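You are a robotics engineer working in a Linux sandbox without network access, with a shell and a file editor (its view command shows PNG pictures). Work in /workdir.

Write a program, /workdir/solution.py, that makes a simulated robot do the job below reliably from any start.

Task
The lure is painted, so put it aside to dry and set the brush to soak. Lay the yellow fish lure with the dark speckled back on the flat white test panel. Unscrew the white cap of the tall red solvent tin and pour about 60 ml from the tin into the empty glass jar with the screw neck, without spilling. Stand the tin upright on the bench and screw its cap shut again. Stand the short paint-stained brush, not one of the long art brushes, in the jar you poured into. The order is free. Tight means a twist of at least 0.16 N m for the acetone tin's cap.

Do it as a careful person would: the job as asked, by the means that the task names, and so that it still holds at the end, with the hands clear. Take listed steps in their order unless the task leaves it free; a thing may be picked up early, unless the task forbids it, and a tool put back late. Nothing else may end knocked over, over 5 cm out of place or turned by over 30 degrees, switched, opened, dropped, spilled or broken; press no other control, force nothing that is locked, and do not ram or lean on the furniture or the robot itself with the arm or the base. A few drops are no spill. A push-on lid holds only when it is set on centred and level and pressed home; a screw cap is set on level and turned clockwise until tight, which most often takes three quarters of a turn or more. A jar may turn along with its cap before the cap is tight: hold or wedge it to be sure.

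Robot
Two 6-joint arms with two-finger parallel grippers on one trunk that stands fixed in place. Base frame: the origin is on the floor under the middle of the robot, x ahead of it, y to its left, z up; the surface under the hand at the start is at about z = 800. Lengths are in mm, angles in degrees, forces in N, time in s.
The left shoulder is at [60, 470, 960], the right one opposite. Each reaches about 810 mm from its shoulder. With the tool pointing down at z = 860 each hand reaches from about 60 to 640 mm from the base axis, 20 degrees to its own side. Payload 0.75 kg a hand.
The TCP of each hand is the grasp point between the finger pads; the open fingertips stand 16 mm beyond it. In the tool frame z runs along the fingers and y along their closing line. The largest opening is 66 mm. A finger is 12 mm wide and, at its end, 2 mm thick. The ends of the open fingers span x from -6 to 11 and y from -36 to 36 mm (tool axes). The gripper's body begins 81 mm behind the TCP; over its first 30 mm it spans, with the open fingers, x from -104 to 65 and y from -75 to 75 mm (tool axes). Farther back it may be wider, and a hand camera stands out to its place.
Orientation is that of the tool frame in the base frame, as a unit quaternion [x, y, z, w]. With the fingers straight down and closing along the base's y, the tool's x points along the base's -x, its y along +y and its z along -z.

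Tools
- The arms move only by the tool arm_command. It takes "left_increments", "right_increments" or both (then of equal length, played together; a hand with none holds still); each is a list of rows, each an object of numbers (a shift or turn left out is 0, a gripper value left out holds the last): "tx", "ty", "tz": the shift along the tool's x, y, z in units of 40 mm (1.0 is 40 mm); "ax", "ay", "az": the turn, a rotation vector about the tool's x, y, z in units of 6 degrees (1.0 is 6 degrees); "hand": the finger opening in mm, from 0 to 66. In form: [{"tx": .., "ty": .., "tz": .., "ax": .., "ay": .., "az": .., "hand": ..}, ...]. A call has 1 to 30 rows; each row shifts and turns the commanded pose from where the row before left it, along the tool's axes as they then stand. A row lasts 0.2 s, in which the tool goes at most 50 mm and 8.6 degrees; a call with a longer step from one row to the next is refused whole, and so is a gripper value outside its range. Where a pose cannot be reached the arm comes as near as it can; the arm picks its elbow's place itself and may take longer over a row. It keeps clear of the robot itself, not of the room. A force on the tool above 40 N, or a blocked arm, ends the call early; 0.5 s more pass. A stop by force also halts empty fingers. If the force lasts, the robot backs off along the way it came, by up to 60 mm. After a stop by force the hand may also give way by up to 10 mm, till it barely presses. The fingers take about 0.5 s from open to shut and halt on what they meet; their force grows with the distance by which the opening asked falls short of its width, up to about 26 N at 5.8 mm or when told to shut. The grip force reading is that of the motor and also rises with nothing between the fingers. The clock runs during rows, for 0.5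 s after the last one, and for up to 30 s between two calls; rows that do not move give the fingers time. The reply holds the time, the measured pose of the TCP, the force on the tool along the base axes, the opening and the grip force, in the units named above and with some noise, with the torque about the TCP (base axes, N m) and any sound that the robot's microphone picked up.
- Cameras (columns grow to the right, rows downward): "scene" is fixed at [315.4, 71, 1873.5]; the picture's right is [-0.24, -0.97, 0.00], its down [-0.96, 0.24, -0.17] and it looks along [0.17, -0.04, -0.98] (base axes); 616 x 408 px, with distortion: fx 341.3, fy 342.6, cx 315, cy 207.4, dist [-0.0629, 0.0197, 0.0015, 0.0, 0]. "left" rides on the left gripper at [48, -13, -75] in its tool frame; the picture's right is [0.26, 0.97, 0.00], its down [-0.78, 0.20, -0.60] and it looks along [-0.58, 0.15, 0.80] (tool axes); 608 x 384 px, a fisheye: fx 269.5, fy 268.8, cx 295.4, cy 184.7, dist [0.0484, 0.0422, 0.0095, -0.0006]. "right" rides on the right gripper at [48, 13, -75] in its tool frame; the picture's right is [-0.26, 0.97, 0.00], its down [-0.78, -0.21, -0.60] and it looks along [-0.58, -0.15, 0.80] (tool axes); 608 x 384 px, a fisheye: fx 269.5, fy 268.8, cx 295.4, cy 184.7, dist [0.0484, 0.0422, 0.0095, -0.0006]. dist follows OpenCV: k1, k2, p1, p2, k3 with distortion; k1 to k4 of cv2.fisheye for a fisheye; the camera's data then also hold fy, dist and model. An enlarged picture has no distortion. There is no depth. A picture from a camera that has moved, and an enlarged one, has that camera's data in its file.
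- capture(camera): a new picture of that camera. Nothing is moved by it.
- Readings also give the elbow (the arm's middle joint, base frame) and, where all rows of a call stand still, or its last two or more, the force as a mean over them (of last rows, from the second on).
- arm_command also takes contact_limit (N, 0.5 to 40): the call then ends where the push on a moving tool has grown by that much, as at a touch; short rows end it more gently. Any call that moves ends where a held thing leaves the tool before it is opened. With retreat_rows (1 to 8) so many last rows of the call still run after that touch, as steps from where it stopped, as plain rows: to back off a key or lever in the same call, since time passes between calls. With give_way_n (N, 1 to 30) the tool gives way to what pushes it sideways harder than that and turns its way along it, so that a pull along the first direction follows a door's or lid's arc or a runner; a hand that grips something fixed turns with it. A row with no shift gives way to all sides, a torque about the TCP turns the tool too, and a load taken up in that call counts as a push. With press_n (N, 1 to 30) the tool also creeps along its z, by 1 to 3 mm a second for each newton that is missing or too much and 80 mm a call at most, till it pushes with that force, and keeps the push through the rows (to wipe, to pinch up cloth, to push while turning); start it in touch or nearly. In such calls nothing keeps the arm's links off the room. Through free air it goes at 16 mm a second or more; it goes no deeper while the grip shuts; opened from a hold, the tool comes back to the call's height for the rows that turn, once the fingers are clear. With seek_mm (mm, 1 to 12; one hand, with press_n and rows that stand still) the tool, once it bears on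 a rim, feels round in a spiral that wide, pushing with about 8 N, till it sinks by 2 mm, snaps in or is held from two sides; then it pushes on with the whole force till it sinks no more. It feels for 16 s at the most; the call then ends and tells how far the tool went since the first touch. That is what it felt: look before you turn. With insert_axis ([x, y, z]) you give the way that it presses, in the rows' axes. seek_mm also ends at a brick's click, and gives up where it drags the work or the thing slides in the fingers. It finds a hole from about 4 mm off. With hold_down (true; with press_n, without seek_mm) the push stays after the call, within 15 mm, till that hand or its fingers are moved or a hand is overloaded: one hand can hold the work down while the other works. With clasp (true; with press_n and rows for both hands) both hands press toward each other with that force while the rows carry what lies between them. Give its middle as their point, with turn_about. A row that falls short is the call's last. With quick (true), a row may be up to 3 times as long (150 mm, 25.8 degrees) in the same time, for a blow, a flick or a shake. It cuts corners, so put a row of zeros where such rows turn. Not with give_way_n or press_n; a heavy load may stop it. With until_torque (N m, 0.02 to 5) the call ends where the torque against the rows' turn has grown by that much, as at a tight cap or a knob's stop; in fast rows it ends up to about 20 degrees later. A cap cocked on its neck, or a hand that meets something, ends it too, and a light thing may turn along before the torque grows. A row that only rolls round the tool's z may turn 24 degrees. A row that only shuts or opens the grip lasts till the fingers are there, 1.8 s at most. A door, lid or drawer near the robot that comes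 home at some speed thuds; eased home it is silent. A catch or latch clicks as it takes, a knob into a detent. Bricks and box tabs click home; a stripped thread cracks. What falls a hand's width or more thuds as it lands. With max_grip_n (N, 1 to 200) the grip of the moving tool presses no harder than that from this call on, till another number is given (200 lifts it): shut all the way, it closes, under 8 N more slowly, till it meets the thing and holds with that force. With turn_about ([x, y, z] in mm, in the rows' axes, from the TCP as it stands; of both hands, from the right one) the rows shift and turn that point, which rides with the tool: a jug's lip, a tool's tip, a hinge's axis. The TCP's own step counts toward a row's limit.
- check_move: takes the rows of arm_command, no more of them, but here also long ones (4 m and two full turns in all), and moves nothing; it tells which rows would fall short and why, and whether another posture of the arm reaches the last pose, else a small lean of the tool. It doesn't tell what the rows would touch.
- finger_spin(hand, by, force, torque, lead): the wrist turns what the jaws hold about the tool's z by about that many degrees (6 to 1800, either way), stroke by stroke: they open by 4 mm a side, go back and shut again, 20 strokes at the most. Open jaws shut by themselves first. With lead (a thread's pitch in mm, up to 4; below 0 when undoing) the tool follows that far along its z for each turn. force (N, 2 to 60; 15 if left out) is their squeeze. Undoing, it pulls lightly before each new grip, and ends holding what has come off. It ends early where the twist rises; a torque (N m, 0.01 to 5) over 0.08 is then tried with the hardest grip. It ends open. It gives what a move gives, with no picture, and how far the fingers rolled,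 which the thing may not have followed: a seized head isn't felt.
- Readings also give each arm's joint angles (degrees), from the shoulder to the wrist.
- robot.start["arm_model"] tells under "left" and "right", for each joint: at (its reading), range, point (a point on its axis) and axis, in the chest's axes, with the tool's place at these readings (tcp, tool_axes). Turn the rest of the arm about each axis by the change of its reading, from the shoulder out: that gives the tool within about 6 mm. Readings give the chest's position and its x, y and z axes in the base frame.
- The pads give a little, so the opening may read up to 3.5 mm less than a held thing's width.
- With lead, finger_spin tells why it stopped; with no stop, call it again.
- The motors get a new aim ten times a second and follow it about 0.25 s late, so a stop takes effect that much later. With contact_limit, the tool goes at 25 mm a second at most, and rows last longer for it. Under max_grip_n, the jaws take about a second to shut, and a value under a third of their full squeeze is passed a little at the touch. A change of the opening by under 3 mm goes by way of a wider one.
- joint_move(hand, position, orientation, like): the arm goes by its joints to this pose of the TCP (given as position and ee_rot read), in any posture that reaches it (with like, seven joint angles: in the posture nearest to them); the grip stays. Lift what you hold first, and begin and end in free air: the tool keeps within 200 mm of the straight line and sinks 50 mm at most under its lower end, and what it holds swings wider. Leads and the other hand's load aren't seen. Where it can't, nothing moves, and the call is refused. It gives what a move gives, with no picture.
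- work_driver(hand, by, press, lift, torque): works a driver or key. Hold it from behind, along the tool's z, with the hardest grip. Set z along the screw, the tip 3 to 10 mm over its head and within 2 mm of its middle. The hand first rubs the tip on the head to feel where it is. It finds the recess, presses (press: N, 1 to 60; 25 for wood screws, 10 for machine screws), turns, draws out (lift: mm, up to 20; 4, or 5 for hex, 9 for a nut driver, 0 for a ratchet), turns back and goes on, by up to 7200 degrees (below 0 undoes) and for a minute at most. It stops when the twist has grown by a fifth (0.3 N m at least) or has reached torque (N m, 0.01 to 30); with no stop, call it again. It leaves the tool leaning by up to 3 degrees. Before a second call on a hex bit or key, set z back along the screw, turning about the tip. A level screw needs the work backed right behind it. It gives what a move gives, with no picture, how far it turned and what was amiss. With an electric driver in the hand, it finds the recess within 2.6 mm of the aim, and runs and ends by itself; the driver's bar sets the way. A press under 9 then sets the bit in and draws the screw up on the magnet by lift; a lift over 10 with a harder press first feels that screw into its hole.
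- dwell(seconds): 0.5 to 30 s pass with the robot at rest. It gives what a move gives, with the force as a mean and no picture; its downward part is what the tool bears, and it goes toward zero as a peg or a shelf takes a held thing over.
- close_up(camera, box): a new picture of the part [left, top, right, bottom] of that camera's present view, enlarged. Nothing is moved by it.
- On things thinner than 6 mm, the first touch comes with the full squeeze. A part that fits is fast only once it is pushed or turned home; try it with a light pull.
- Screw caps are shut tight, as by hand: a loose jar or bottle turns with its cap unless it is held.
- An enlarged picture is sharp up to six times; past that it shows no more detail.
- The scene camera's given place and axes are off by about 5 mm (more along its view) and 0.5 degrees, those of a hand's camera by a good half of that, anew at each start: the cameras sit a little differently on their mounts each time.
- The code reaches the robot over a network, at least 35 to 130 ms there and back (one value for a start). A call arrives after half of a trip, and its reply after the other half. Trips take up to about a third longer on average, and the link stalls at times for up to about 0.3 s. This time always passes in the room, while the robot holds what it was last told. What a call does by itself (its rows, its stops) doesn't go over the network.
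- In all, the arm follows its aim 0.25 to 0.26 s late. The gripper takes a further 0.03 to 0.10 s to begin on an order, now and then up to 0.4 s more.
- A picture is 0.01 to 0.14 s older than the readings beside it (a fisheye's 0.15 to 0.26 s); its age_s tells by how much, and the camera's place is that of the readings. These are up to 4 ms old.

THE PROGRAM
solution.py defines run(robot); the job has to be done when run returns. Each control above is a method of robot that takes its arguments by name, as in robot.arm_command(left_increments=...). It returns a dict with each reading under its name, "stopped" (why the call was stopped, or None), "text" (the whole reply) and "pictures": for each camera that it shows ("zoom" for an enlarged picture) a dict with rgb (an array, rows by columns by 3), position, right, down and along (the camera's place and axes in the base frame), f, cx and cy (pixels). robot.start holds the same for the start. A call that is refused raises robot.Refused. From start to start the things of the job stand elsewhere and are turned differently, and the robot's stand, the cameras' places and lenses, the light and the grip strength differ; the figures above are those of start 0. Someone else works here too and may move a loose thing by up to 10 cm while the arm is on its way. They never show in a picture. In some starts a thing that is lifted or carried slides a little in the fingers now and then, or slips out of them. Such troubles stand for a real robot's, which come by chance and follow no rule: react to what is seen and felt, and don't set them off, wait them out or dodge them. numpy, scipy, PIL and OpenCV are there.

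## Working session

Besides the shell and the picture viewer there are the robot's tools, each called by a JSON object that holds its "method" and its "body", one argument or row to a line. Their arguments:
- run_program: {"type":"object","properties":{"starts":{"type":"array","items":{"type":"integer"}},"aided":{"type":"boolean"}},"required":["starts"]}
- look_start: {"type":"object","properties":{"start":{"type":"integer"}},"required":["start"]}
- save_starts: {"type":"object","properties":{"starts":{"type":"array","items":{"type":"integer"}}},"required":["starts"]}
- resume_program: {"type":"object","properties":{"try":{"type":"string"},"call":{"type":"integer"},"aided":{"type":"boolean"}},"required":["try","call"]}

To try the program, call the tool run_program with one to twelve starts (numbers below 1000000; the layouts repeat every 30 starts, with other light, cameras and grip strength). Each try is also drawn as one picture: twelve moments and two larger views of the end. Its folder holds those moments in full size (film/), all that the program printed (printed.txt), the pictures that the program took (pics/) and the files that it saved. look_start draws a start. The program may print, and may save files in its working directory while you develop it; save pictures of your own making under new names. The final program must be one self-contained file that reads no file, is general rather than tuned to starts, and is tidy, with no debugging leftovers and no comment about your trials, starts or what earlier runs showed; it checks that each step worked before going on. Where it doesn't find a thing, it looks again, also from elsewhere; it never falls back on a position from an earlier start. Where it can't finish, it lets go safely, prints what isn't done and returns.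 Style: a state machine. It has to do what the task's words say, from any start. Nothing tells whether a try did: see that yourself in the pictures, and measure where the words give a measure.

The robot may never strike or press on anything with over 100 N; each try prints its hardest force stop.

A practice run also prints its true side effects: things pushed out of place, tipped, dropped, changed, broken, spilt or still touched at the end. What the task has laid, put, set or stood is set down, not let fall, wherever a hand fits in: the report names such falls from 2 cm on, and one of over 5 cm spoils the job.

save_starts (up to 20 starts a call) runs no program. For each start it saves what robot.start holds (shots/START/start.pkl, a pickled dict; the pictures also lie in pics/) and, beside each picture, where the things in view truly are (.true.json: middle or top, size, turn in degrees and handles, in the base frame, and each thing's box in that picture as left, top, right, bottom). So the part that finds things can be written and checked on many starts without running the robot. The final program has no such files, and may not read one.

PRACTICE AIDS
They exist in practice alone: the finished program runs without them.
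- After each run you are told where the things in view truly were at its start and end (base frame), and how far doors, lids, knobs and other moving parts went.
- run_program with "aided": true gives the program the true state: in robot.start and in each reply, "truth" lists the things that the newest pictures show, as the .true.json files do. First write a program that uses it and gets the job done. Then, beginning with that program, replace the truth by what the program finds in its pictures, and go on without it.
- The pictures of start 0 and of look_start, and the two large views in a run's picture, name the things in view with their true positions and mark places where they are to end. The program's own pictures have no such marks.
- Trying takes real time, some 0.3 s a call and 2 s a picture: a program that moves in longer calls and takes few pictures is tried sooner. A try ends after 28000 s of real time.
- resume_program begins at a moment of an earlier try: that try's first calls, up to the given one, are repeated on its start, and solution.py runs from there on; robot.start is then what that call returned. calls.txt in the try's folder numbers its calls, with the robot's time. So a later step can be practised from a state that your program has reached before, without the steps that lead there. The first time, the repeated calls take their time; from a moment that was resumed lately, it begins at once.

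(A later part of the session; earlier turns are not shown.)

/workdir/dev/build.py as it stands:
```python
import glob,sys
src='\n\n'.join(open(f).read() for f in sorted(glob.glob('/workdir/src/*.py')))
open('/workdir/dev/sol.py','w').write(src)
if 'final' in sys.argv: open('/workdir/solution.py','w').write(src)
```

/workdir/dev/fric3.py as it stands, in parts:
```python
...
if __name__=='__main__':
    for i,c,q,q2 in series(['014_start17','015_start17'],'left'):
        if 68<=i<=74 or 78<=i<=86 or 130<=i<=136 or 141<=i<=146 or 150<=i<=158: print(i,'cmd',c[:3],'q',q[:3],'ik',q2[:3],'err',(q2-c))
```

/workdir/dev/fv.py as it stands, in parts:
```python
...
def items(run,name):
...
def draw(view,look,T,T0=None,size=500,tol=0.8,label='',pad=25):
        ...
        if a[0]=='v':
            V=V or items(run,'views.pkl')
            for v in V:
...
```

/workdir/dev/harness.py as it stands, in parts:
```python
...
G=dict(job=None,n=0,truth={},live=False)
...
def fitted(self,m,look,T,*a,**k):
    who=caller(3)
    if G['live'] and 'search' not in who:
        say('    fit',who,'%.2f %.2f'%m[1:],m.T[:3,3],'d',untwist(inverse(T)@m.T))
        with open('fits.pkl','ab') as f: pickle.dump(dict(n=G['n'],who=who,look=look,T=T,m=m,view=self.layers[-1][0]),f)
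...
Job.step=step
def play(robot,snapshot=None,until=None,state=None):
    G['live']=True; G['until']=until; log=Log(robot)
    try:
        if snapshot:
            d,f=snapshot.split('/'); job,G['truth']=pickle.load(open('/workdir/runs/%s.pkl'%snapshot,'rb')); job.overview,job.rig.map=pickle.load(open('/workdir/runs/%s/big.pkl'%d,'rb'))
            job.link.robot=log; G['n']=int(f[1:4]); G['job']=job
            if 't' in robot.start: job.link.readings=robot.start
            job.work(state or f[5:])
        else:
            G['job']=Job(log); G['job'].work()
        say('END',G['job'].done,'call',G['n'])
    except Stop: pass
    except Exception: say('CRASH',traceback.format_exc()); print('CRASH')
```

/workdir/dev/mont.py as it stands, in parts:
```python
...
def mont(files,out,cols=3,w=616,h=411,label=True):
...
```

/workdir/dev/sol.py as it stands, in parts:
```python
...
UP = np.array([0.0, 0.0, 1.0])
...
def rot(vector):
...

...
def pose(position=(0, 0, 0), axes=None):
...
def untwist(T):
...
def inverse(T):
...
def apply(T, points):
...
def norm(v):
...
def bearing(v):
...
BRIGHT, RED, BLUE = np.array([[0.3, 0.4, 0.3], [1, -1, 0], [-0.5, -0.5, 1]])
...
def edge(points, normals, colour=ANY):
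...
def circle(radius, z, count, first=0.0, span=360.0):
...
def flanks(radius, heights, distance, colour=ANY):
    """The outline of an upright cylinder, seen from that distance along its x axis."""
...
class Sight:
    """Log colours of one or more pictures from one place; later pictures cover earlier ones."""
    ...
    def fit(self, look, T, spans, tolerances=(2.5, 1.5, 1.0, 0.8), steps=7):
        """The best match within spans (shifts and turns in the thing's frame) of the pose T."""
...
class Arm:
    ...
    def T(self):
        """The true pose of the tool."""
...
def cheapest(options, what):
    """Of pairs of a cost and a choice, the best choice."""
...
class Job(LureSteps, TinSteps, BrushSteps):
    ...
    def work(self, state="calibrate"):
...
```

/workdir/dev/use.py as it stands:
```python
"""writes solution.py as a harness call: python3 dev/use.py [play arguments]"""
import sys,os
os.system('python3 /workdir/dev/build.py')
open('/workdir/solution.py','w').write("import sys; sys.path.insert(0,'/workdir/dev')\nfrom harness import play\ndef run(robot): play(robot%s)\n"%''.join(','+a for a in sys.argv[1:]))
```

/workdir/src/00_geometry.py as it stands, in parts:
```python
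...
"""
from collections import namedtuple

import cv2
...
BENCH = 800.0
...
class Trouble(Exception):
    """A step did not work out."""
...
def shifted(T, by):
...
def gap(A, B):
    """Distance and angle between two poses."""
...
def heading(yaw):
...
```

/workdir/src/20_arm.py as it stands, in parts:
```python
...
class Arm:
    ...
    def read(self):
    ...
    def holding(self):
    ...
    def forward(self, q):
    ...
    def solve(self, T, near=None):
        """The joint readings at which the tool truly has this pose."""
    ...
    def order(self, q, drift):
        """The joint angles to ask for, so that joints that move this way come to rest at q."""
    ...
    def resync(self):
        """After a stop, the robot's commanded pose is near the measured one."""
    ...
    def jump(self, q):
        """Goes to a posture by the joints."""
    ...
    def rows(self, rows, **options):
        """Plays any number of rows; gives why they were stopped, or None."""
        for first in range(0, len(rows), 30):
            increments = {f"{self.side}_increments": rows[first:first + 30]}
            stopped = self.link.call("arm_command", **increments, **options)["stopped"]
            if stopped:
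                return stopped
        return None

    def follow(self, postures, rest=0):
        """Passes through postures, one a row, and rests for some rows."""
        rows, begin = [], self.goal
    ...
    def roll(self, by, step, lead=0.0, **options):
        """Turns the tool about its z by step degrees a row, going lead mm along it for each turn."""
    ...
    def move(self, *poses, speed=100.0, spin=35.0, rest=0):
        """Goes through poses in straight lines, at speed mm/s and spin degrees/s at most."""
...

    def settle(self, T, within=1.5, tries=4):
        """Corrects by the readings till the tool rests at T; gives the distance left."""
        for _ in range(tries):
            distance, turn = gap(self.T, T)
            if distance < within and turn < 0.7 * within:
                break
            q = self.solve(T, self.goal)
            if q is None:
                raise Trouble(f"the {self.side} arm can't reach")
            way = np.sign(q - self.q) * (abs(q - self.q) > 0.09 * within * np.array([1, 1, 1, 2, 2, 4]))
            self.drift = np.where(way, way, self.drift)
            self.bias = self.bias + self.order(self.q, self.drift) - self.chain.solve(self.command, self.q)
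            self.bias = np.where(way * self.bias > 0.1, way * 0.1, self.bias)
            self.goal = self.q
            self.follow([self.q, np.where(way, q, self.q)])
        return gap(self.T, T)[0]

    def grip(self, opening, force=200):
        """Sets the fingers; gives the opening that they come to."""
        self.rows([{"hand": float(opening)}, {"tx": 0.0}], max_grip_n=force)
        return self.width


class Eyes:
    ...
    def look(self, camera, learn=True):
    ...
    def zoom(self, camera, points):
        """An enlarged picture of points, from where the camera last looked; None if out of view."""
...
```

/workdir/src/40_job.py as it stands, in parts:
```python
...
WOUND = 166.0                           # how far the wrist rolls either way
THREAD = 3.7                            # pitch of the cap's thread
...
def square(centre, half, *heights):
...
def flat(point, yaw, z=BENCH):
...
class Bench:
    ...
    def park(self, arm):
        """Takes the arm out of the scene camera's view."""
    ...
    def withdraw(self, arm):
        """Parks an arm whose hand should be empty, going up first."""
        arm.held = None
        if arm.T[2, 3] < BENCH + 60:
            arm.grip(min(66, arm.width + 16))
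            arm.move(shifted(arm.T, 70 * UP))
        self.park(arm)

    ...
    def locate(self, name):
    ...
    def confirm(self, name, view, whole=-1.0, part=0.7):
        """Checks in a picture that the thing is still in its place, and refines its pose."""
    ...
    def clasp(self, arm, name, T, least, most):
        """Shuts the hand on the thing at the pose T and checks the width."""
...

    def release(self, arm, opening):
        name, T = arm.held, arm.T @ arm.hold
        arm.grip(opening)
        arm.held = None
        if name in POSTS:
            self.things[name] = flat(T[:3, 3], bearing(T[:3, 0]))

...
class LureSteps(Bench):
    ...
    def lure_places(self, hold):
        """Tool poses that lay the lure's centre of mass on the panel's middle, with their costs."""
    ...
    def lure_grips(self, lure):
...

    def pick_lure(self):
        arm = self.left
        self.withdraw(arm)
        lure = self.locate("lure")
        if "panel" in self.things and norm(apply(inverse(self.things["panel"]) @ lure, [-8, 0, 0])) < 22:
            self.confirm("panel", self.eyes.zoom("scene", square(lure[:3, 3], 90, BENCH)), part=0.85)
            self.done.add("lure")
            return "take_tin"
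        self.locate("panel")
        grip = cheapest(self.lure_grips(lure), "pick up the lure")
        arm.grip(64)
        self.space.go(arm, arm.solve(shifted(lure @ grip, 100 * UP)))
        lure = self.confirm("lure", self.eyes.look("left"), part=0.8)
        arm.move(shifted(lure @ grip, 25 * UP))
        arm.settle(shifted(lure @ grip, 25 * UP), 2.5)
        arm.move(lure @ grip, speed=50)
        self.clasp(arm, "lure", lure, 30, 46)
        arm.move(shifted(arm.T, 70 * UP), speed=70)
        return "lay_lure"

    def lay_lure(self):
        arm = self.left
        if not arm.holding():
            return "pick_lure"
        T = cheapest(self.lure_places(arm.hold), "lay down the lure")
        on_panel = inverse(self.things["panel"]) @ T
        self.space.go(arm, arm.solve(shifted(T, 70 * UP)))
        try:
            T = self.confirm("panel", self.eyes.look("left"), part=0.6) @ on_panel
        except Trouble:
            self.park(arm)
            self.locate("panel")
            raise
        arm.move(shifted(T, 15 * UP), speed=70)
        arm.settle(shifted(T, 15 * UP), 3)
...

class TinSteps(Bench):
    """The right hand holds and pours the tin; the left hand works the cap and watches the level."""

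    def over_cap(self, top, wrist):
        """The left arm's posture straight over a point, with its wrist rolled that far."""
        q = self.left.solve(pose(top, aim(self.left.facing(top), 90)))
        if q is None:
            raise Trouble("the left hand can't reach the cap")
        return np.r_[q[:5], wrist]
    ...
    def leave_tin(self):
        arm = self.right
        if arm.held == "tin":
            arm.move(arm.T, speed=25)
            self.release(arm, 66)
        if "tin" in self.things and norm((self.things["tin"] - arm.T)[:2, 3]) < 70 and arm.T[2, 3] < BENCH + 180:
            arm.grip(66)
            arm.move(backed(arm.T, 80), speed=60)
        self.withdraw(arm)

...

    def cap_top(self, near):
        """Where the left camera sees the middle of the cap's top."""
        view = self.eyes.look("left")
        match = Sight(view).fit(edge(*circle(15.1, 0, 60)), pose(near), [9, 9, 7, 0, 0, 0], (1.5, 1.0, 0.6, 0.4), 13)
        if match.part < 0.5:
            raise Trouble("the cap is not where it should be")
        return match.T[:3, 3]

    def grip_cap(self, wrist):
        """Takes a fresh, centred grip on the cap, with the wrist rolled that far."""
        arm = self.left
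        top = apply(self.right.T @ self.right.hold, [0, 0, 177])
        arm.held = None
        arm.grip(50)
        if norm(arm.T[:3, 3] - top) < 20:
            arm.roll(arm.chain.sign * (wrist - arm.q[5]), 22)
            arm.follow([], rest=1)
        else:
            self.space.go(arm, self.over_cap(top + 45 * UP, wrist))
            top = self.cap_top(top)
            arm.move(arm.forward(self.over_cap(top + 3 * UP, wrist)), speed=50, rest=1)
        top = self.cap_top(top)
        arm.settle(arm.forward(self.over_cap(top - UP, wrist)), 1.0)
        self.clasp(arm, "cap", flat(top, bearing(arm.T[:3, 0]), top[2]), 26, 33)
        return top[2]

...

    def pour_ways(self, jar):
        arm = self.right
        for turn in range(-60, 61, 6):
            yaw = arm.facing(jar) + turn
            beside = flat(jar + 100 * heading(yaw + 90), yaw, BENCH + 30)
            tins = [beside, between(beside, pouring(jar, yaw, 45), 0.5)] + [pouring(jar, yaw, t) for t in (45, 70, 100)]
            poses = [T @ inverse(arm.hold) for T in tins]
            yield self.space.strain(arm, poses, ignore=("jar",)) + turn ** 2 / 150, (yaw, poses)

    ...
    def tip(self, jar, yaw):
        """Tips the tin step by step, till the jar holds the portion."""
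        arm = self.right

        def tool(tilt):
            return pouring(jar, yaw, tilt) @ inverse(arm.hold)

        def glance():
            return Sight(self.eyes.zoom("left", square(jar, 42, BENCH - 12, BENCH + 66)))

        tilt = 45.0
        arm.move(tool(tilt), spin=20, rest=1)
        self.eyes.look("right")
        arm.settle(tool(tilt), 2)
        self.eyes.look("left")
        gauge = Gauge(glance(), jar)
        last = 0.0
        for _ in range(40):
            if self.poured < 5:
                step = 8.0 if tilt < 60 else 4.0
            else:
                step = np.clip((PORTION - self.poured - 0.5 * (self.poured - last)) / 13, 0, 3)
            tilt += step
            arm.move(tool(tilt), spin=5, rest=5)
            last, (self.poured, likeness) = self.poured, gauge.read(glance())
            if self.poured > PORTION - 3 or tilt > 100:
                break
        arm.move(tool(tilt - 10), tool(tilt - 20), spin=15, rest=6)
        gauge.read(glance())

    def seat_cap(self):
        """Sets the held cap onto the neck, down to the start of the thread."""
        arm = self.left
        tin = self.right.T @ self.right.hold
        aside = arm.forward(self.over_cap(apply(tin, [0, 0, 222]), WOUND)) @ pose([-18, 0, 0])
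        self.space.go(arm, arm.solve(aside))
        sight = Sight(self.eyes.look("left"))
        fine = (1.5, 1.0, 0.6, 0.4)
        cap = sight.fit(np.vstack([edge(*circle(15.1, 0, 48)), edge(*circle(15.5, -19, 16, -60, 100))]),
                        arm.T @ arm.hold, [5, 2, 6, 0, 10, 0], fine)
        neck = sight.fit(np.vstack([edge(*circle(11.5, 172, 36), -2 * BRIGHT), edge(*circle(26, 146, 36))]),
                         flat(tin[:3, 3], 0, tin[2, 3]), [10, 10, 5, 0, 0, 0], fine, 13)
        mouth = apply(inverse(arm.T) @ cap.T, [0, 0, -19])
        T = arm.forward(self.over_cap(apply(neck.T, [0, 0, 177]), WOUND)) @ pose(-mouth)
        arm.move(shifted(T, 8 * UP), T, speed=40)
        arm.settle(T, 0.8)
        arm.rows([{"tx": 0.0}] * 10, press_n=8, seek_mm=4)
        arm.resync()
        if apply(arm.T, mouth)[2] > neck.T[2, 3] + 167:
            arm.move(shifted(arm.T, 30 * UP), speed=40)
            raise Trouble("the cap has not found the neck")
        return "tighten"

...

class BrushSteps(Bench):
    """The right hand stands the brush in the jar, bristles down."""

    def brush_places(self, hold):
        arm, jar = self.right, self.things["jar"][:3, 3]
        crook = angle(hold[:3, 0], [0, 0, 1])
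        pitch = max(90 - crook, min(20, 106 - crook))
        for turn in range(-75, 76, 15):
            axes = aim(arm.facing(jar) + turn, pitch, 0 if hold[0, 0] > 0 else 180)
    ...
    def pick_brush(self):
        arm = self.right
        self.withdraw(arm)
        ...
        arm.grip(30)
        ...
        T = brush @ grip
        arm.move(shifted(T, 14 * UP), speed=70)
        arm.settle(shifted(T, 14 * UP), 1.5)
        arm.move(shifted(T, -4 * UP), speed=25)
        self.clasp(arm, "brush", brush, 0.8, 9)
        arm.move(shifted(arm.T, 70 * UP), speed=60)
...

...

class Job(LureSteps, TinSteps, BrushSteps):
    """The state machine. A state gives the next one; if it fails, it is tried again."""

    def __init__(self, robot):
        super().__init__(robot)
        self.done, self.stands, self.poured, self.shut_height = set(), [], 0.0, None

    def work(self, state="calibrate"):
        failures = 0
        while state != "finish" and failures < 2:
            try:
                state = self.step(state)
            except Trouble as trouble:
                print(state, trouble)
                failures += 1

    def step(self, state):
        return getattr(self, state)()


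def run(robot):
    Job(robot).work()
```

View /workdir/view/m.png

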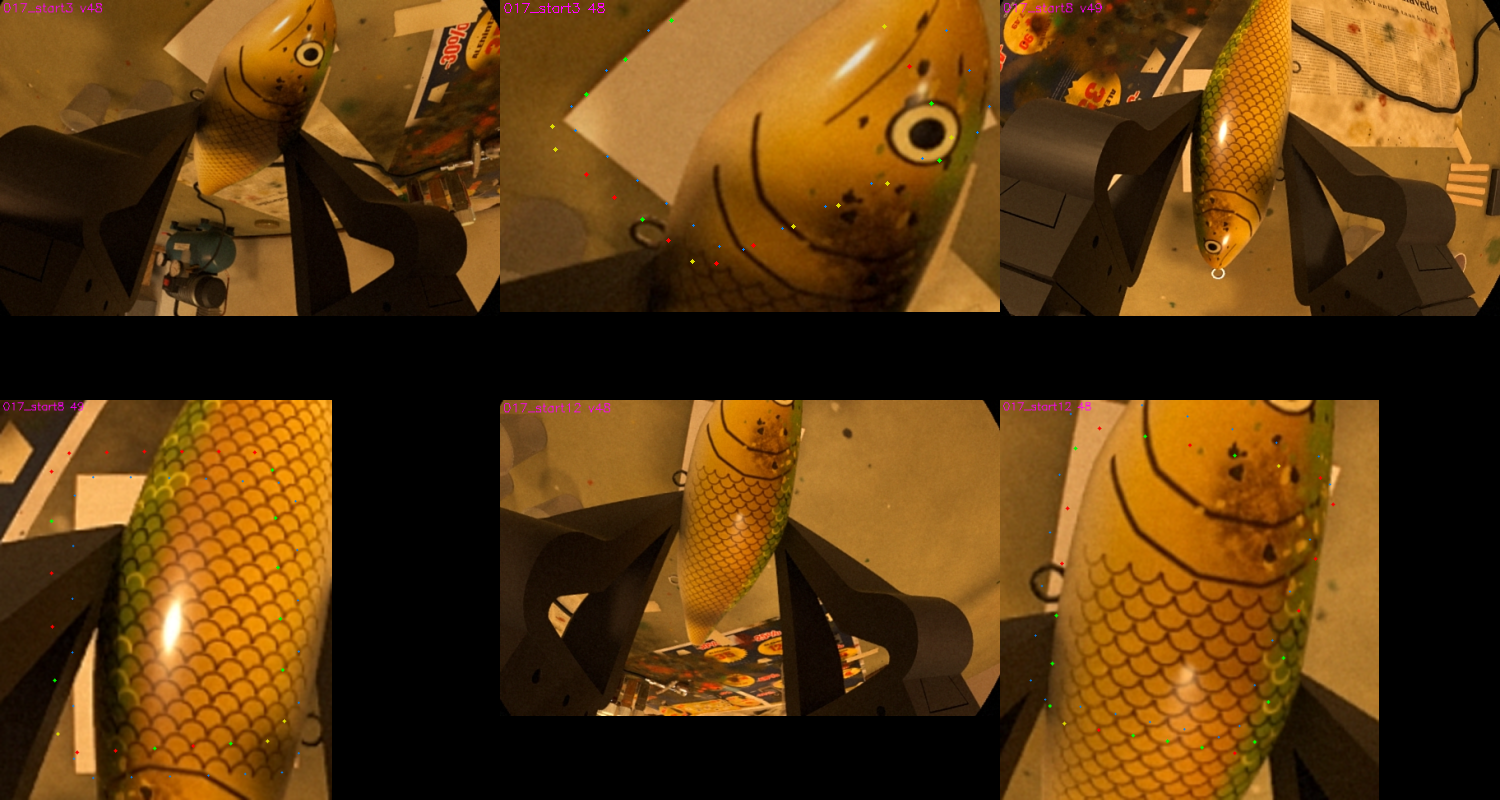

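```bash
cd /workdir
python3 - <<'EOF'
s=open('dev/harness.py').read()
s=s.replace("until=None,state=None):","until=None,state=None,fn=None,n=None):").replace("            job.work(state or f[5:])\n","            if n: G['n']=n; job.left.resync(); job.right.resync()\n            if fn: fn(job)\n            else: job.work(state or f[5:])\n")
open('dev/harness.py','w').write(s)
import sys; sys.path.insert(0,'dev')
from fv import *
L=items('017_start3','log.pkl')
for it in L[-2:]: print(it[2]['text'][-900:]); print([k for k in it[2] if not k.startswith(('left','right'))])
EOF
cat > solution.py <<'EOF'
import sys; sys.path.insert(0,'/workdir/dev')
from harness import *
def fn(J):
    A=J.right
    J.eyes.look('right',False)
    for i in range(7):
        d=A.T[:3,:3].T@UP*(10 if i else 18)/40
        A.rows([dict(tx=d[0],ty=d[1],tz=d[2])])
        if i in (1,4): J.eyes.look('right',False)
def run(robot): play(robot,'017_start3/s183_pick_brush',fn=fn,n=196)
EOF
```

```text
t: 362.0
left_position: [224.1, 563.9, 1109.2]
left_ee_rot: [-0.591, 0.806, 0.014, -0.002]
left_contact_force: [0.0, -0.7, 0.2]
left_moment: [0.04, 0.0, 0.04]
left_grip_width: 50.3
left_finger_force: 0.0
left_joint angles: [-28.2, -30.9, 0.0, 109.2, -1.5, 102.2, 44.0]
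left_elbow: [-31.1, 420.8, 1248.1]
right_position: [370.2, -268.0, 890.6]
right_ee_rot: [0.914, -0.281, -0.267, -0.123]
right_contact_force: [0.3, -0.4, -8.6]
right_moment: [0.08, -0.41, -0.21]
right_grip_width: 0.0
right_finger_force: 25.0
right_joint angles: [17.9, 20.8, 0.0, 102.2, 29.8, 77.6, -139.9]
right_elbow: [213.9, -419.9, 1219.0]
right joints allow a turn about the tool's z of: [310.0, -30.0]
chest position: [-0.1, 0.2, 960.1]
chest axes: [[1.0, 0.0, 0.0], [0.0, 1.0, 0.0], [0.0, 0.0, 1.0]]
stops so far: 1, the hardest at 40 N
['stopped', 'text', 't', 'chest position', 'chest axes', 'stops so far', 'truth']
osition: [224.1, 563.8, 1109.2]
left_ee_rot: [-0.591, 0.806, 0.014, -0.002]
left_contact_force: [0.6, -0.7, 0.5]
left_moment: [0.03, 0.02, 0.07]
left_grip_width: 50.3
left_finger_force: 0.1
left_joint angles: [-28.2, -30.9, 0.0, 109.2, -1.5, 102.2, 44.0]
left_elbow: [-31.1, 420.8, 1248.1]
right_position: [370.0, -272.6, 897.0]
right_ee_rot: [0.914, -0.282, -0.264, -0.125]
right_contact_force: [-4.8, -1.7, 4.1]
right_moment: [-0.07, 0.37, 0.25]
right_grip_width: 0.0
right_finger_force: 25.2
right_joint angles: [17.3, 19.7, 0.0, 102.5, 29.5, 78.3, -139.9]
right_elbow: [210.0, -423.0, 1221.9]
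right joints allow a turn about the tool's z of: [310.0, -30.0]
chest position: [-0.1, 0.2, 960.1]
chest axes: [[1.0, 0.0, 0.0], [0.0, 1.0, 0.0], [0.0, 0.0, 1.0]]
stops so far: 1, the hardest at 40 N
stopped in row 3 (right hand): the held thing left the tool; the commanded pose is now the measured one
['stopped', 'text', 't', 'chest position', 'chest axes', 'stops so far', 'stopped in row 3 (right hand)', 'truth']
```

{"method": "resume_program", "body": {
  "try": "017_start3",
  "call": 196,
  "aided": true
}}

```text
start 3: the program ran to its end; ended at 366 s after 10 calls; force stops 1, the hardest at 40 N; side effects: none; picture: runs/018_start3/film.png
truly, at the start (base frame, mm): yellow zander lure middle [411.0, 269.0, 810.0], turned 12.0 degrees; white test panel middle [595.0, 168.0, 802.0], turned -91.0 degrees; acetone tin middle [291.0, 18.0, 886.0], turned 179.0 degrees; waste paint jar middle [335.0, -92.0, 850.0], turned -98.0 degrees; painting bench top top [695.0, 250.0, 800.0], turned -90.0 degrees; stained paint brush middle [328.0, -247.0, 803.0], turned 149.0 degrees; acetone tin's cap middle [291.0, 18.0, 965.0], turned 179.0 degrees; china pot of red paint middle [540.0, -90.0, 815.0], turned -90.0 degrees; plastic mixing cup middle [535.0, 15.0, 821.0], turned -90.0 degrees; plastic mixing cup middle [580.0, 70.0, 821.0], turned -90.0 degrees; plastic mixing cup middle [600.0, -10.0, 821.0], turned -90.0 degrees
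truly, at the end (base frame, mm): yellow zander lure middle [601.0, 145.0, 814.0], turned -60.0 degrees; white test panel middle [595.0, 168.0, 802.0], turned -91.0 degrees; acetone tin middle [313.0, 187.0, 886.0], turned -147.0 degrees; waste paint jar middle [335.0, -92.0, 850.0], turned -97.0 degrees; painting bench top top [695.0, 250.0, 800.0], turned -90.0 degrees; stained paint brush middle [322.0, -259.0, 823.0], turned 148.0 degrees; sponge middle [550.0, -440.0, 816.0]; china pot of red paint middle [540.0, -90.0, 815.0], turned -90.0 degrees; airbrush stand middle [640.0, -270.0, 867.0], turned -90.0 degrees; clean stirring stick middle [625.0, -130.0, 801.0], turned -94.0 degrees; clean stirring stick middle [641.0, -132.0, 801.0], turned -91.0 degrees; clean stirring stick middle [657.0, -134.0, 801.0], turned -88.0 degrees; plastic mixing cup middle [535.0, 15.0, 821.0], turned -90.0 degrees; clean stirring stick middle [673.0, -136.0, 801.0], turned -85.0 degrees; plastic mixing cup middle [600.0, -10.0, 821.0], turned -90.0 degrees; acetone tin's cap middle [313.0, 187.0, 965.0], turned 70.0 degrees
```

```bash
cd /workdir && cut -c1-220 runs/018_start3/out.txt; python3 dev/fv.py 018_start3 v197 v200 v204 017_start3 v190 193 v193
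```

```text
  197 capture  brush[327,-248,803,147,4]
  197 look _run_code/<module>/fn right marks 0
  198 361 fn r p[ 355.5 -280.4  818.3] e3.4 q[  18   29  105   31   69 -144] w2.7 F8 M0.02/-0.21 brush[324,-250,804,147,3] 
  199 362 fn r p[ 353.3 -281.8  825. ] e9.9 q[  18   28  105   31   71 -144] w2.7 F11 M0.02/-0.21 brush[321,-251,811,147,3] 
  200 capture  brush[321,-252,812,147,3]
  200 look _run_code/<module>/fn right marks 0
  201 363 fn r p[ 352.4 -282.   833.6] e17.8 q[  18   27  105   30   72 -143] w2.7 F10 M0.04/-0.18 brush[321,-252,820,147,3] 
  202 363 fn r p[ 351.  -283.5  843.4] e27.7 q[  18   26  105   30   73 -142] w2.7 F8 M0.05/-0.23 brush[319,-253,830,147,2] 
  203 364 fn r p[ 350.5 -283.8  853.7] e37.8 q[  18   24  105   30   75 -141] w2.7 F9 M0.05/-0.22 brush[319,-254,840,147,2] 
  204 look _run_code/<module>/fn right marks 0
  205 365 fn r p[ 349.7 -284.9  864.3] e48.4 q[  18   23  105   30   76 -141] w2.7 F9 M0.02/-0.23 brush[318,-255,850,147,2] 
  206 366 fn r p[ 348.6 -286.1  874.5] e58.7 q[  18   22  105   30   77 -140] w3.9 F9 M-0.01/-0.24 brush[318,-257,846,148,18] 
END {'pour', 'cap', 'lure'} call 206
```

View /workdir/view/m.png

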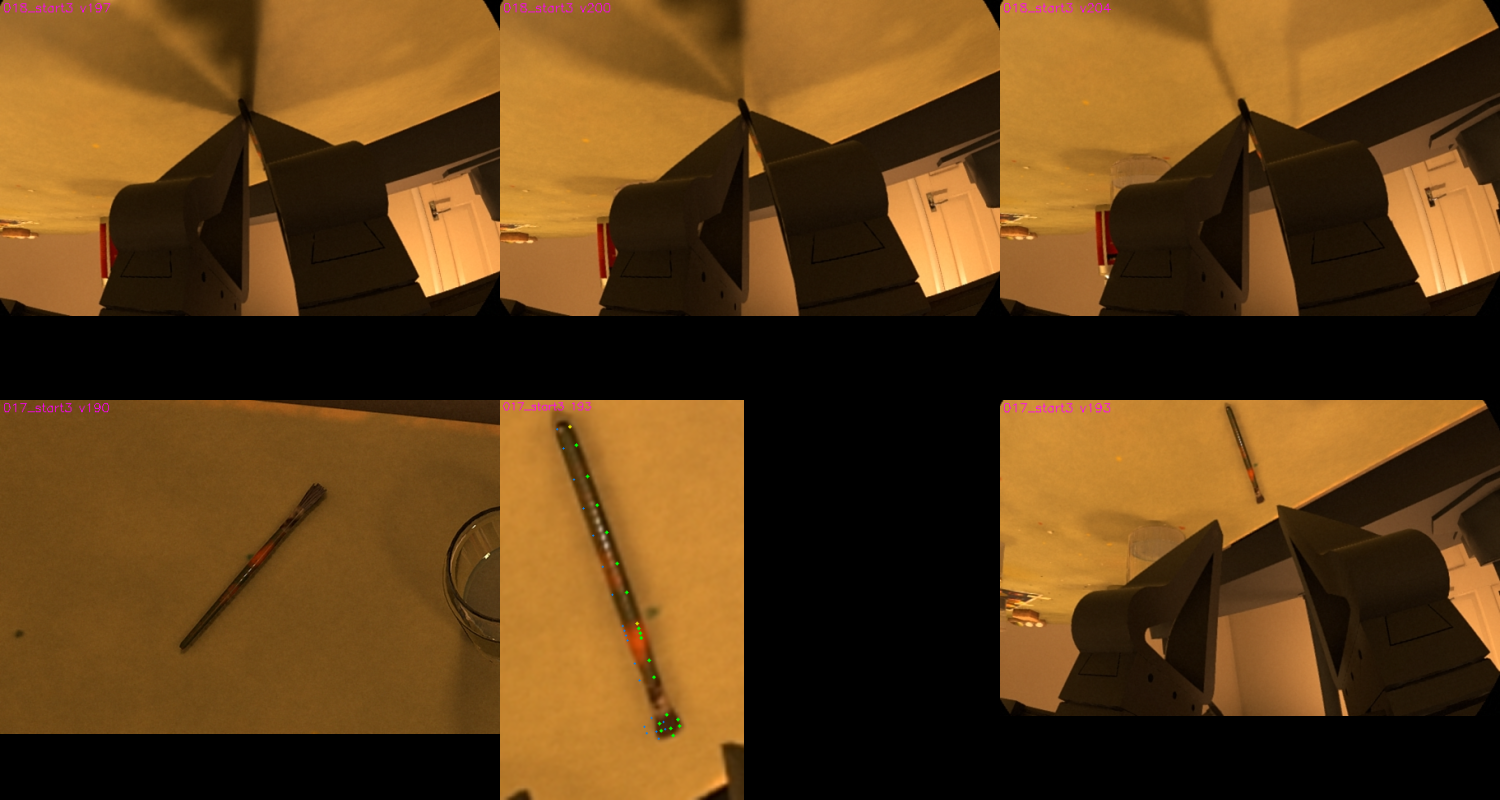

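```bash
cd /workdir && cat > dev/t5.py <<'EOF'
from fv import *
np.set_printoptions(precision=1,suppress=True,linewidth=200)
def tin_side(view,tin):
    eye = apply(inverse(tin), view.eye); d=norm(eye[:2])
    look = np.vstack([flanks(26, range(44, 126, 6), d, 3 * RED), edge(circle(26, 128, 14, -55, 110)[0], UP, 3 * RED)])
    look[:, :4] = look[:, :4] @ rot([0, 0, bearing(eye)]).T
    look[:,[0,2],2]-=85
    return look
ims=[]
for run in ['015_start17','017_start3','017_start5','017_start8','017_start12']:
    for v in items(run,'views.pkl'):
        if v['camera']=='right' and v['arms']['right']['held']=='tin':
            a=v['arms']['right']; tin=a['T']@a['hold']; look=tin_side(v['view'],tin); T=tin@pose([0,0,85])
            m=Sight(v['view']).fit(look,T,[9,2,12,0,15,0],(3,2,1.2,0.8,0.5),9)
            print(run,'%.2f %.2f'%m[1:],untwist(inverse(T)@m.T),v['truth']['tin'][:3]-apply(tin,[0,0,86]))
            ims.append(draw(v['view'],look,m.T,T))
mont(ims,'/workdir/view/m.png',5,320,500)
EOF
cd dev && python3 t5.py
```

```text
015_start17 0.39 0.99 [-1.1  0.8  4.8 -0.   5.2 -0. ] [ 0.6 -2.2 -0.7]
017_start3 0.57 0.99 [ 3.2 -1.   6.4 -0.   0.8  0. ] [ 6.5  2.6 -1.4]
017_start5 0.84 1.00 [13.2  2.1 13.8  0.  -9.4  0. ] [-0.6  0.  -0.2]
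017_start8 0.83 1.00 [-3.6  1.4 -0.9  0.   1.2  0. ] [1.9 2.  0.5]
017_start12 0.36 0.98 [ 2.5  1.  12.4 -0.   6.9  0. ] [-4.1 -2.3  0.6]
```

View /workdir/view/m.png

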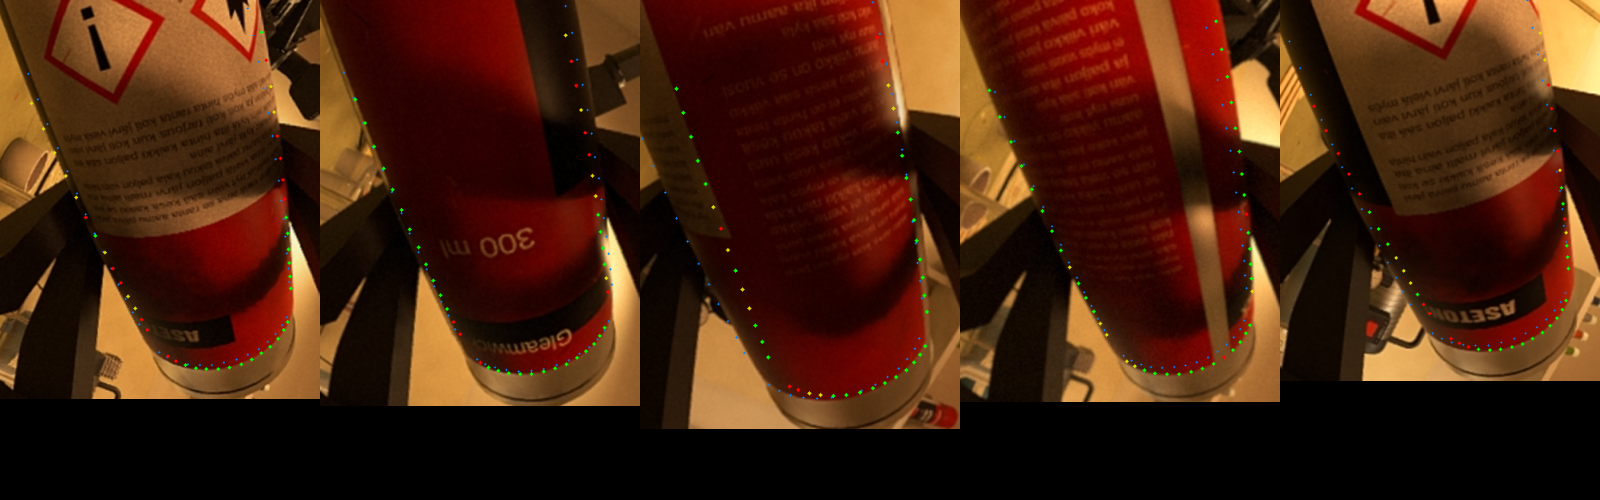

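```bash
cd /workdir && grep -h ' jar\[' runs/017_*/out.txt | sed -E 's/ +/ /g' | cut -c1-220; python3 - <<'EOF'
s=open('src/20_arm.py').read()
a=s.index("    def settle("); b=s.index("    def grip(")
s=s[:a]+'''    def nudge(self, T):
        """A short step to T that allows for the lag that the joints show now."""
        q = self.solve(T, self.goal)
        if q is None:
            raise Trouble(f"the {self.side} arm can't reach")
        way = np.sign(q - self.q) * (abs(q - self.q) > [0.1, 0.1, 0.1, 0.2, 0.2, 0.5])
        self.drift = np.where(way, way, self.drift)
        self.bias = self.bias + self.order(self.q, self.drift) - self.chain.solve(self.command, self.q)
        self.bias = np.where(way * self.bias > 0.1, way * 0.1, np.clip(self.bias, -2, 2))
        self.goal = self.q
        self.follow(np.linspace(self.q, np.where(way, q, self.q), 3))

    def settle(self, T, within=2.0, tries=3):
        """Corrects by the readings till the tool rests at T."""
        for _ in range(tries):
            if gap(self.T, T)[0] > within:
                self.nudge(T)

    def sink(self, T, speed=70.0):
        """Comes down to T from above, correcting on the way."""
        self.move(shifted(T, 9 * UP), speed=speed)
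        self.nudge(T)

    def ease(self, lean=0.0):
        """Stops pushing and stays; ready to follow upward (lean 1) or downward (-1)."""
        rising = np.sign(self.solve(shifted(self.T, 5 * UP), self.q) - self.solve(self.T, self.q))
        self.goal, self.bias, self.drift = self.q, np.zeros(6), lean * rising * [0, 1, 1, 0, 0, 0]
        if not self.anchored:
            with suppress(Trouble):
                return self.jump(self.q)
        self.follow([self.goal])

'''+s[b:]
s=s.replace("""            if stopped:
                return stopped
        return None
""","""            if stopped:
                return stopped
        if "press_n" in options:
            self.resync()
        return None
""")
open('src/20_arm.py','w').write(s)
s=open('src/00_geometry.py').read()
s=s.replace("from collections import namedtuple\n","from collections import Counter, namedtuple\nfrom contextlib import suppress\n")
open('src/00_geometry.py','w').write(s)

s=open('src/40_job.py').read()
def rep(a,b):
    global s
    assert s.count(a)==1,(s.count(a),a)
    s=s.replace(a,b)
def span(a,b,new):
    global s
    i=s.index(a); j=s.index(b,i) if b else len(s)
    s=s[:i]+new+s[j:]
rep("""        if arm.T[2, 3] < BENCH + 60:
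            arm.grip(min(66, arm.width + 16))
            arm.move(shifted(arm.T, 70 * UP))
""","""        if arm.width < 10:
            arm.grip(20)
        if arm.T[2, 3] < BENCH + 60:
            arm.grip(min(66, arm.width + 16))
            arm.move(shifted(arm.T, 70 * UP))
""")
span("    def pick_lure","class TinSteps",'''    def pick_lure(self):
        arm = self.left
        self.withdraw(arm)
        lure = self.locate("lure")
        with suppress(Trouble):
            if "panel" in self.things and norm(apply(inverse(self.things["panel"]) @ lure, [-8, 0, 0])) < 22:
                self.confirm("panel", self.eyes.zoom("scene", square(lure[:3, 3], 90, BENCH)), part=0.85)
                self.done.add("lure")
                return "take_tin"
        self.locate("panel")
        grip = cheapest(self.lure_grips(lure), "pick up the lure")
        arm.grip(64)
        self.space.go(arm, arm.solve(shifted(lure @ grip, 100 * UP)))
        lure = self.confirm("lure", self.eyes.look("left"), part=0.8)
        arm.sink(shifted(lure @ grip, 22 * UP))
        arm.move(lure @ grip, speed=50)
        self.clasp(arm, "lure", lure, 30, 46)
        arm.move(shifted(arm.T, 70 * UP), speed=70)
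        return "lay_lure"

    def lay_lure(self):
        arm = self.left
        self.check_hold(arm)
        T = cheapest(self.lure_places(arm.hold), "lay down the lure")
        self.space.go(arm, arm.solve(shifted(T, 70 * UP)))
        self.eyes.look("left")
        arm.sink(shifted(T, 12 * UP))
        arm.move(shifted(T, -1.5 * UP), speed=30)
        self.release(arm, 58)
        arm.move(shifted(T, 70 * UP), speed=70)
        return "pick_lure"


''')
rep("""    def release(self, arm, opening):
        name, T = arm.held, arm.T @ arm.hold
""","""    def check_hold(self, arm):
        if not arm.holding():
            raise Trouble(f"the {arm.side} hand has lost the {arm.held}")

    def release(self, arm, opening):
        name, T = arm.held, arm.T @ arm.hold
        arm.ease()
""")
rep("""            arm.move(arm.T, speed=25)
            self.release(arm, 66)
""","""            self.release(arm, 66)
""")
rep("circle(26, 128, 14, -55, 110)","circle(26, 132, 14, -55, 110)")
span("    def grip_cap","    def pour_ways",'''    def grip_cap(self, wrist, lean):
        """Takes a fresh, centred grip on the cap, with the wrist rolled that far; gives its height."""
        arm = self.left
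        top = apply(self.right.T @ self.right.hold, [0, 0, 177])
        if arm.held:
            self.release(arm, 50)
        else:
            arm.grip(50)
        if norm(arm.T[:3, 3] - top) < 20:
            top = arm.T[:3, 3] + 2 * UP
            arm.move(shifted(arm.T, 8 * UP), speed=40)
            arm.roll(arm.chain.sign * (wrist - arm.q[5]), 22)
            arm.follow([], rest=1)
        else:
            self.space.go(arm, self.over_cap(top + 45 * UP, wrist))
            top = self.cap_top(top, 14)
            arm.move(arm.forward(self.over_cap(top + 7 * UP, wrist)), speed=50, rest=1)
        top = self.cap_top(top, 7)
        arm.settle(arm.forward(self.over_cap(top - UP, wrist)), 1.6)
        self.clasp(arm, "cap", flat(top, bearing(arm.T[:3, 0]), top[2]), 26, 33)
        arm.ease(lean)
        return top[2]

    def uncap(self):
        arm = self.left
        for stroke in range(5):
            height = self.grip_cap(-WOUND, 0.7)
            self.shut_height = self.shut_height or height
            if arm.roll(-2 * WOUND, 8.4, THREAD):
                continue
            if stroke > 0:
                arm.move(shifted(arm.T, 14 * UP), speed=25)
                if (inverse(self.right.T @ self.right.hold) @ arm.T @ arm.hold)[2, 3] > 187:
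                    arm.move(shifted(arm.T, 40 * UP), speed=50)
                    return "pour"
        raise Trouble("the cap does not come off")

''')
rep("def cap_top(self, near):","def cap_top(self, near, within):")
rep("pose(near), [9, 9, 7, 0, 0, 0]","pose(near), [within, within, 7, 0, 0, 0]")
rep("""            arm.move(tool(tilt), spin=5, rest=5)
""","""            arm.move(tool(tilt), spin=5, rest=5)
            if 66 < tilt < 70:
                self.eyes.zoom("scene", square(jar + 40 * heading(yaw + 90), 100, BENCH + 120))
""")
span("        arm.move(shifted(T, 8 * UP), T, speed=40)","class BrushSteps",'''        arm.sink(T, 40)
        arm.settle(T, 2, 1)
        arm.move(shifted(T, -18 * UP), speed=15)
        if apply(arm.T, mouth)[2] > neck.T[2, 3] + 167:
            arm.ease()
            arm.rows([{"tx": 0.0}] * 10, press_n=8, seek_mm=4)
        arm.ease(-1.3)
        if apply(arm.T, mouth)[2] > neck.T[2, 3] + 167:
            arm.move(shifted(arm.T, 30 * UP), speed=40)
            raise Trouble("the cap has not found the neck")
        return "tighten"

    def tighten(self):
        """Turns the cap till a fresh grip meets the twist again at once."""
        arm, met = self.left, False
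        for stroke in range(7):
            if stroke or not arm.holding():
                height = self.grip_cap(arm.q[5] if met and arm.q[5] > -100 else WOUND, -1)
            before = arm.q[5]
            stopped = arm.roll(40 if met else before + WOUND, 2 if met else 6, THREAD, until_torque=0.3)
            if met and stopped and "torque" in stopped and before - arm.q[5] < 25:
                break
            met = bool(stopped) and "torque" in stopped
        else:
            raise Trouble("the cap does not come tight")
        self.release(arm, 50)
        arm.move(shifted(arm.T, 50 * UP), speed=60)
        self.park(arm)
        self.leave_tin()
        self.done.add("cap")
        return "pick_brush"


''')
rep("apply(neck.T, [0, 0, 177]), WOUND)","apply(neck.T, [0, 0, 178]), WOUND)")
rep("""        arm.move(shifted(T, 14 * UP), speed=70)
        arm.settle(shifted(T, 14 * UP), 1.5)
        arm.move(shifted(T, -4 * UP), speed=25)
""","""        arm.sink(shifted(T, 8 * UP))
        for depth in (3, 6, 9):
            arm.move(shifted(T, -depth * UP), speed=20)
            if arm.T[2, 3] > T[2, 3] - depth + 2:
                break
        arm.ease(0.7)
""")
span("class Job(",None,'''class Job(LureSteps, TinSteps, BrushSteps):
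    """The state machine. A state gives the next one; if it fails, the table says where to go on."""

    # state: tries, the state that begins a new try, the state after the last try
    ON_TROUBLE = {
        "calibrate": (2, "calibrate", "finish"),
        "pick_lure": (4, "pick_lure", "take_tin"),
        "lay_lure": (3, "pick_lure", "take_tin"),
        "take_tin": (3, "take_tin", "finish"),
        "uncap": (1, "uncap", "finish"),
        "pour": (1, "pour", "finish"),
        "seat_cap": (2, "seat_cap", "finish"),
        "tighten": (1, "tighten", "finish"),
        "pick_brush": (4, "pick_brush", "finish"),
        "soak_brush": (3, "pick_brush", "finish"),
    }

    def __init__(self, robot):
        super().__init__(robot)
        self.done, self.stands, self.poured, self.shut_height = set(), [], 0.0, None

    def work(self, state="calibrate"):
        failures = Counter()
        while state != "finish":
            try:
                state = self.step(state)
            except Trouble as trouble:
                print(f"{state}: {trouble}"[:100])
                failures[state] += 1
                tries, again, instead = self.ON_TROUBLE[state]
                state = again if failures[state] < tries else instead

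    def step(self, state):
        return getattr(self, state)()


def run(robot):
    Job(robot).work()
''')
open('src/40_job.py','w').write(s)
EOF
python3 dev/use.py
```

```text
 131 240 pour/move r p[249.7 -36.6 919.2] e4.2 q[ 74 20 135 28 -62 -10] w48.0 F12 M-0.02/-0.01 tin[255,-35,919,-161,2]e[7,1,0] jar[335,-92,850,-97,0] 
```

{"method": "run_program", "body": {
  "starts": [5],
  "aided": true
}}

```text
start 5: the program ran to its end; ended at 408 s after 236 calls; force stops 4, the hardest at 52 N; side effects: none; picture: runs/019_start5/film.png
truly, at the start (base frame, mm): yellow zander lure middle [362.0, 143.0, 810.0], turned -151.0 degrees; white test panel middle [624.0, 169.0, 803.0], turned -17.0 degrees; acetone tin middle [428.0, -72.0, 886.0], turned 71.0 degrees; waste paint jar middle [501.0, -291.0, 850.0], turned -34.0 degrees; painting bench top top [695.0, 250.0, 800.0], turned -90.0 degrees; stained paint brush middle [267.0, -311.0, 803.0], turned 58.0 degrees; acetone tin's cap middle [428.0, -72.0, 965.0], turned 71.0 degrees; china pot of red paint middle [540.0, -90.0, 815.0], turned -90.0 degrees; plastic mixing cup middle [535.0, 15.0, 821.0], turned -90.0 degrees; plastic mixing cup middle [580.0, 70.0, 821.0], turned -90.0 degrees; plastic mixing cup middle [600.0, -10.0, 821.0], turned -90.0 degrees; clean stirring stick middle [625.0, -130.0, 801.0], turned -94.0 degrees
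truly, at the end (base frame, mm): yellow zander lure middle [633.0, 168.0, 814.0], turned -16.0 degrees; white test panel middle [625.0, 172.0, 803.0], turned -18.0 degrees; acetone tin middle [302.0, 57.0, 886.0], turned 86.0 degrees; waste paint jar middle [501.0, -291.0, 850.0], turned -34.0 degrees; painting bench top top [695.0, 250.0, 800.0], turned -90.0 degrees; stained paint brush middle [267.0, -311.0, 803.0], turned 58.0 degrees; sponge middle [550.0, -440.0, 816.0]; china pot of red paint middle [540.0, -90.0, 815.0], turned -90.0 degrees; airbrush stand middle [640.0, -270.0, 867.0], turned -90.0 degrees; acetone tin's cap middle [302.0, 57.0, 965.0], turned -63.0 degrees; clean stirring stick middle [625.0, -130.0, 801.0], turned -94.0 degrees; clean stirring stick middle [641.0, -132.0, 801.0], turned -91.0 degrees
pick_brush: the right arm was stopped in row 3 (right hand): the force on the tool passed its limit 
pick_brush: the right arm was stopped in row 3 (right hand): the force on the tool passed its limit 
pick_brush: the right arm was stopped in row 3 (right hand): the force on the tool passed its limit 
pick_brush: the right arm was stopped in row 1 (right hand): the force on the tool passed its limit
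```

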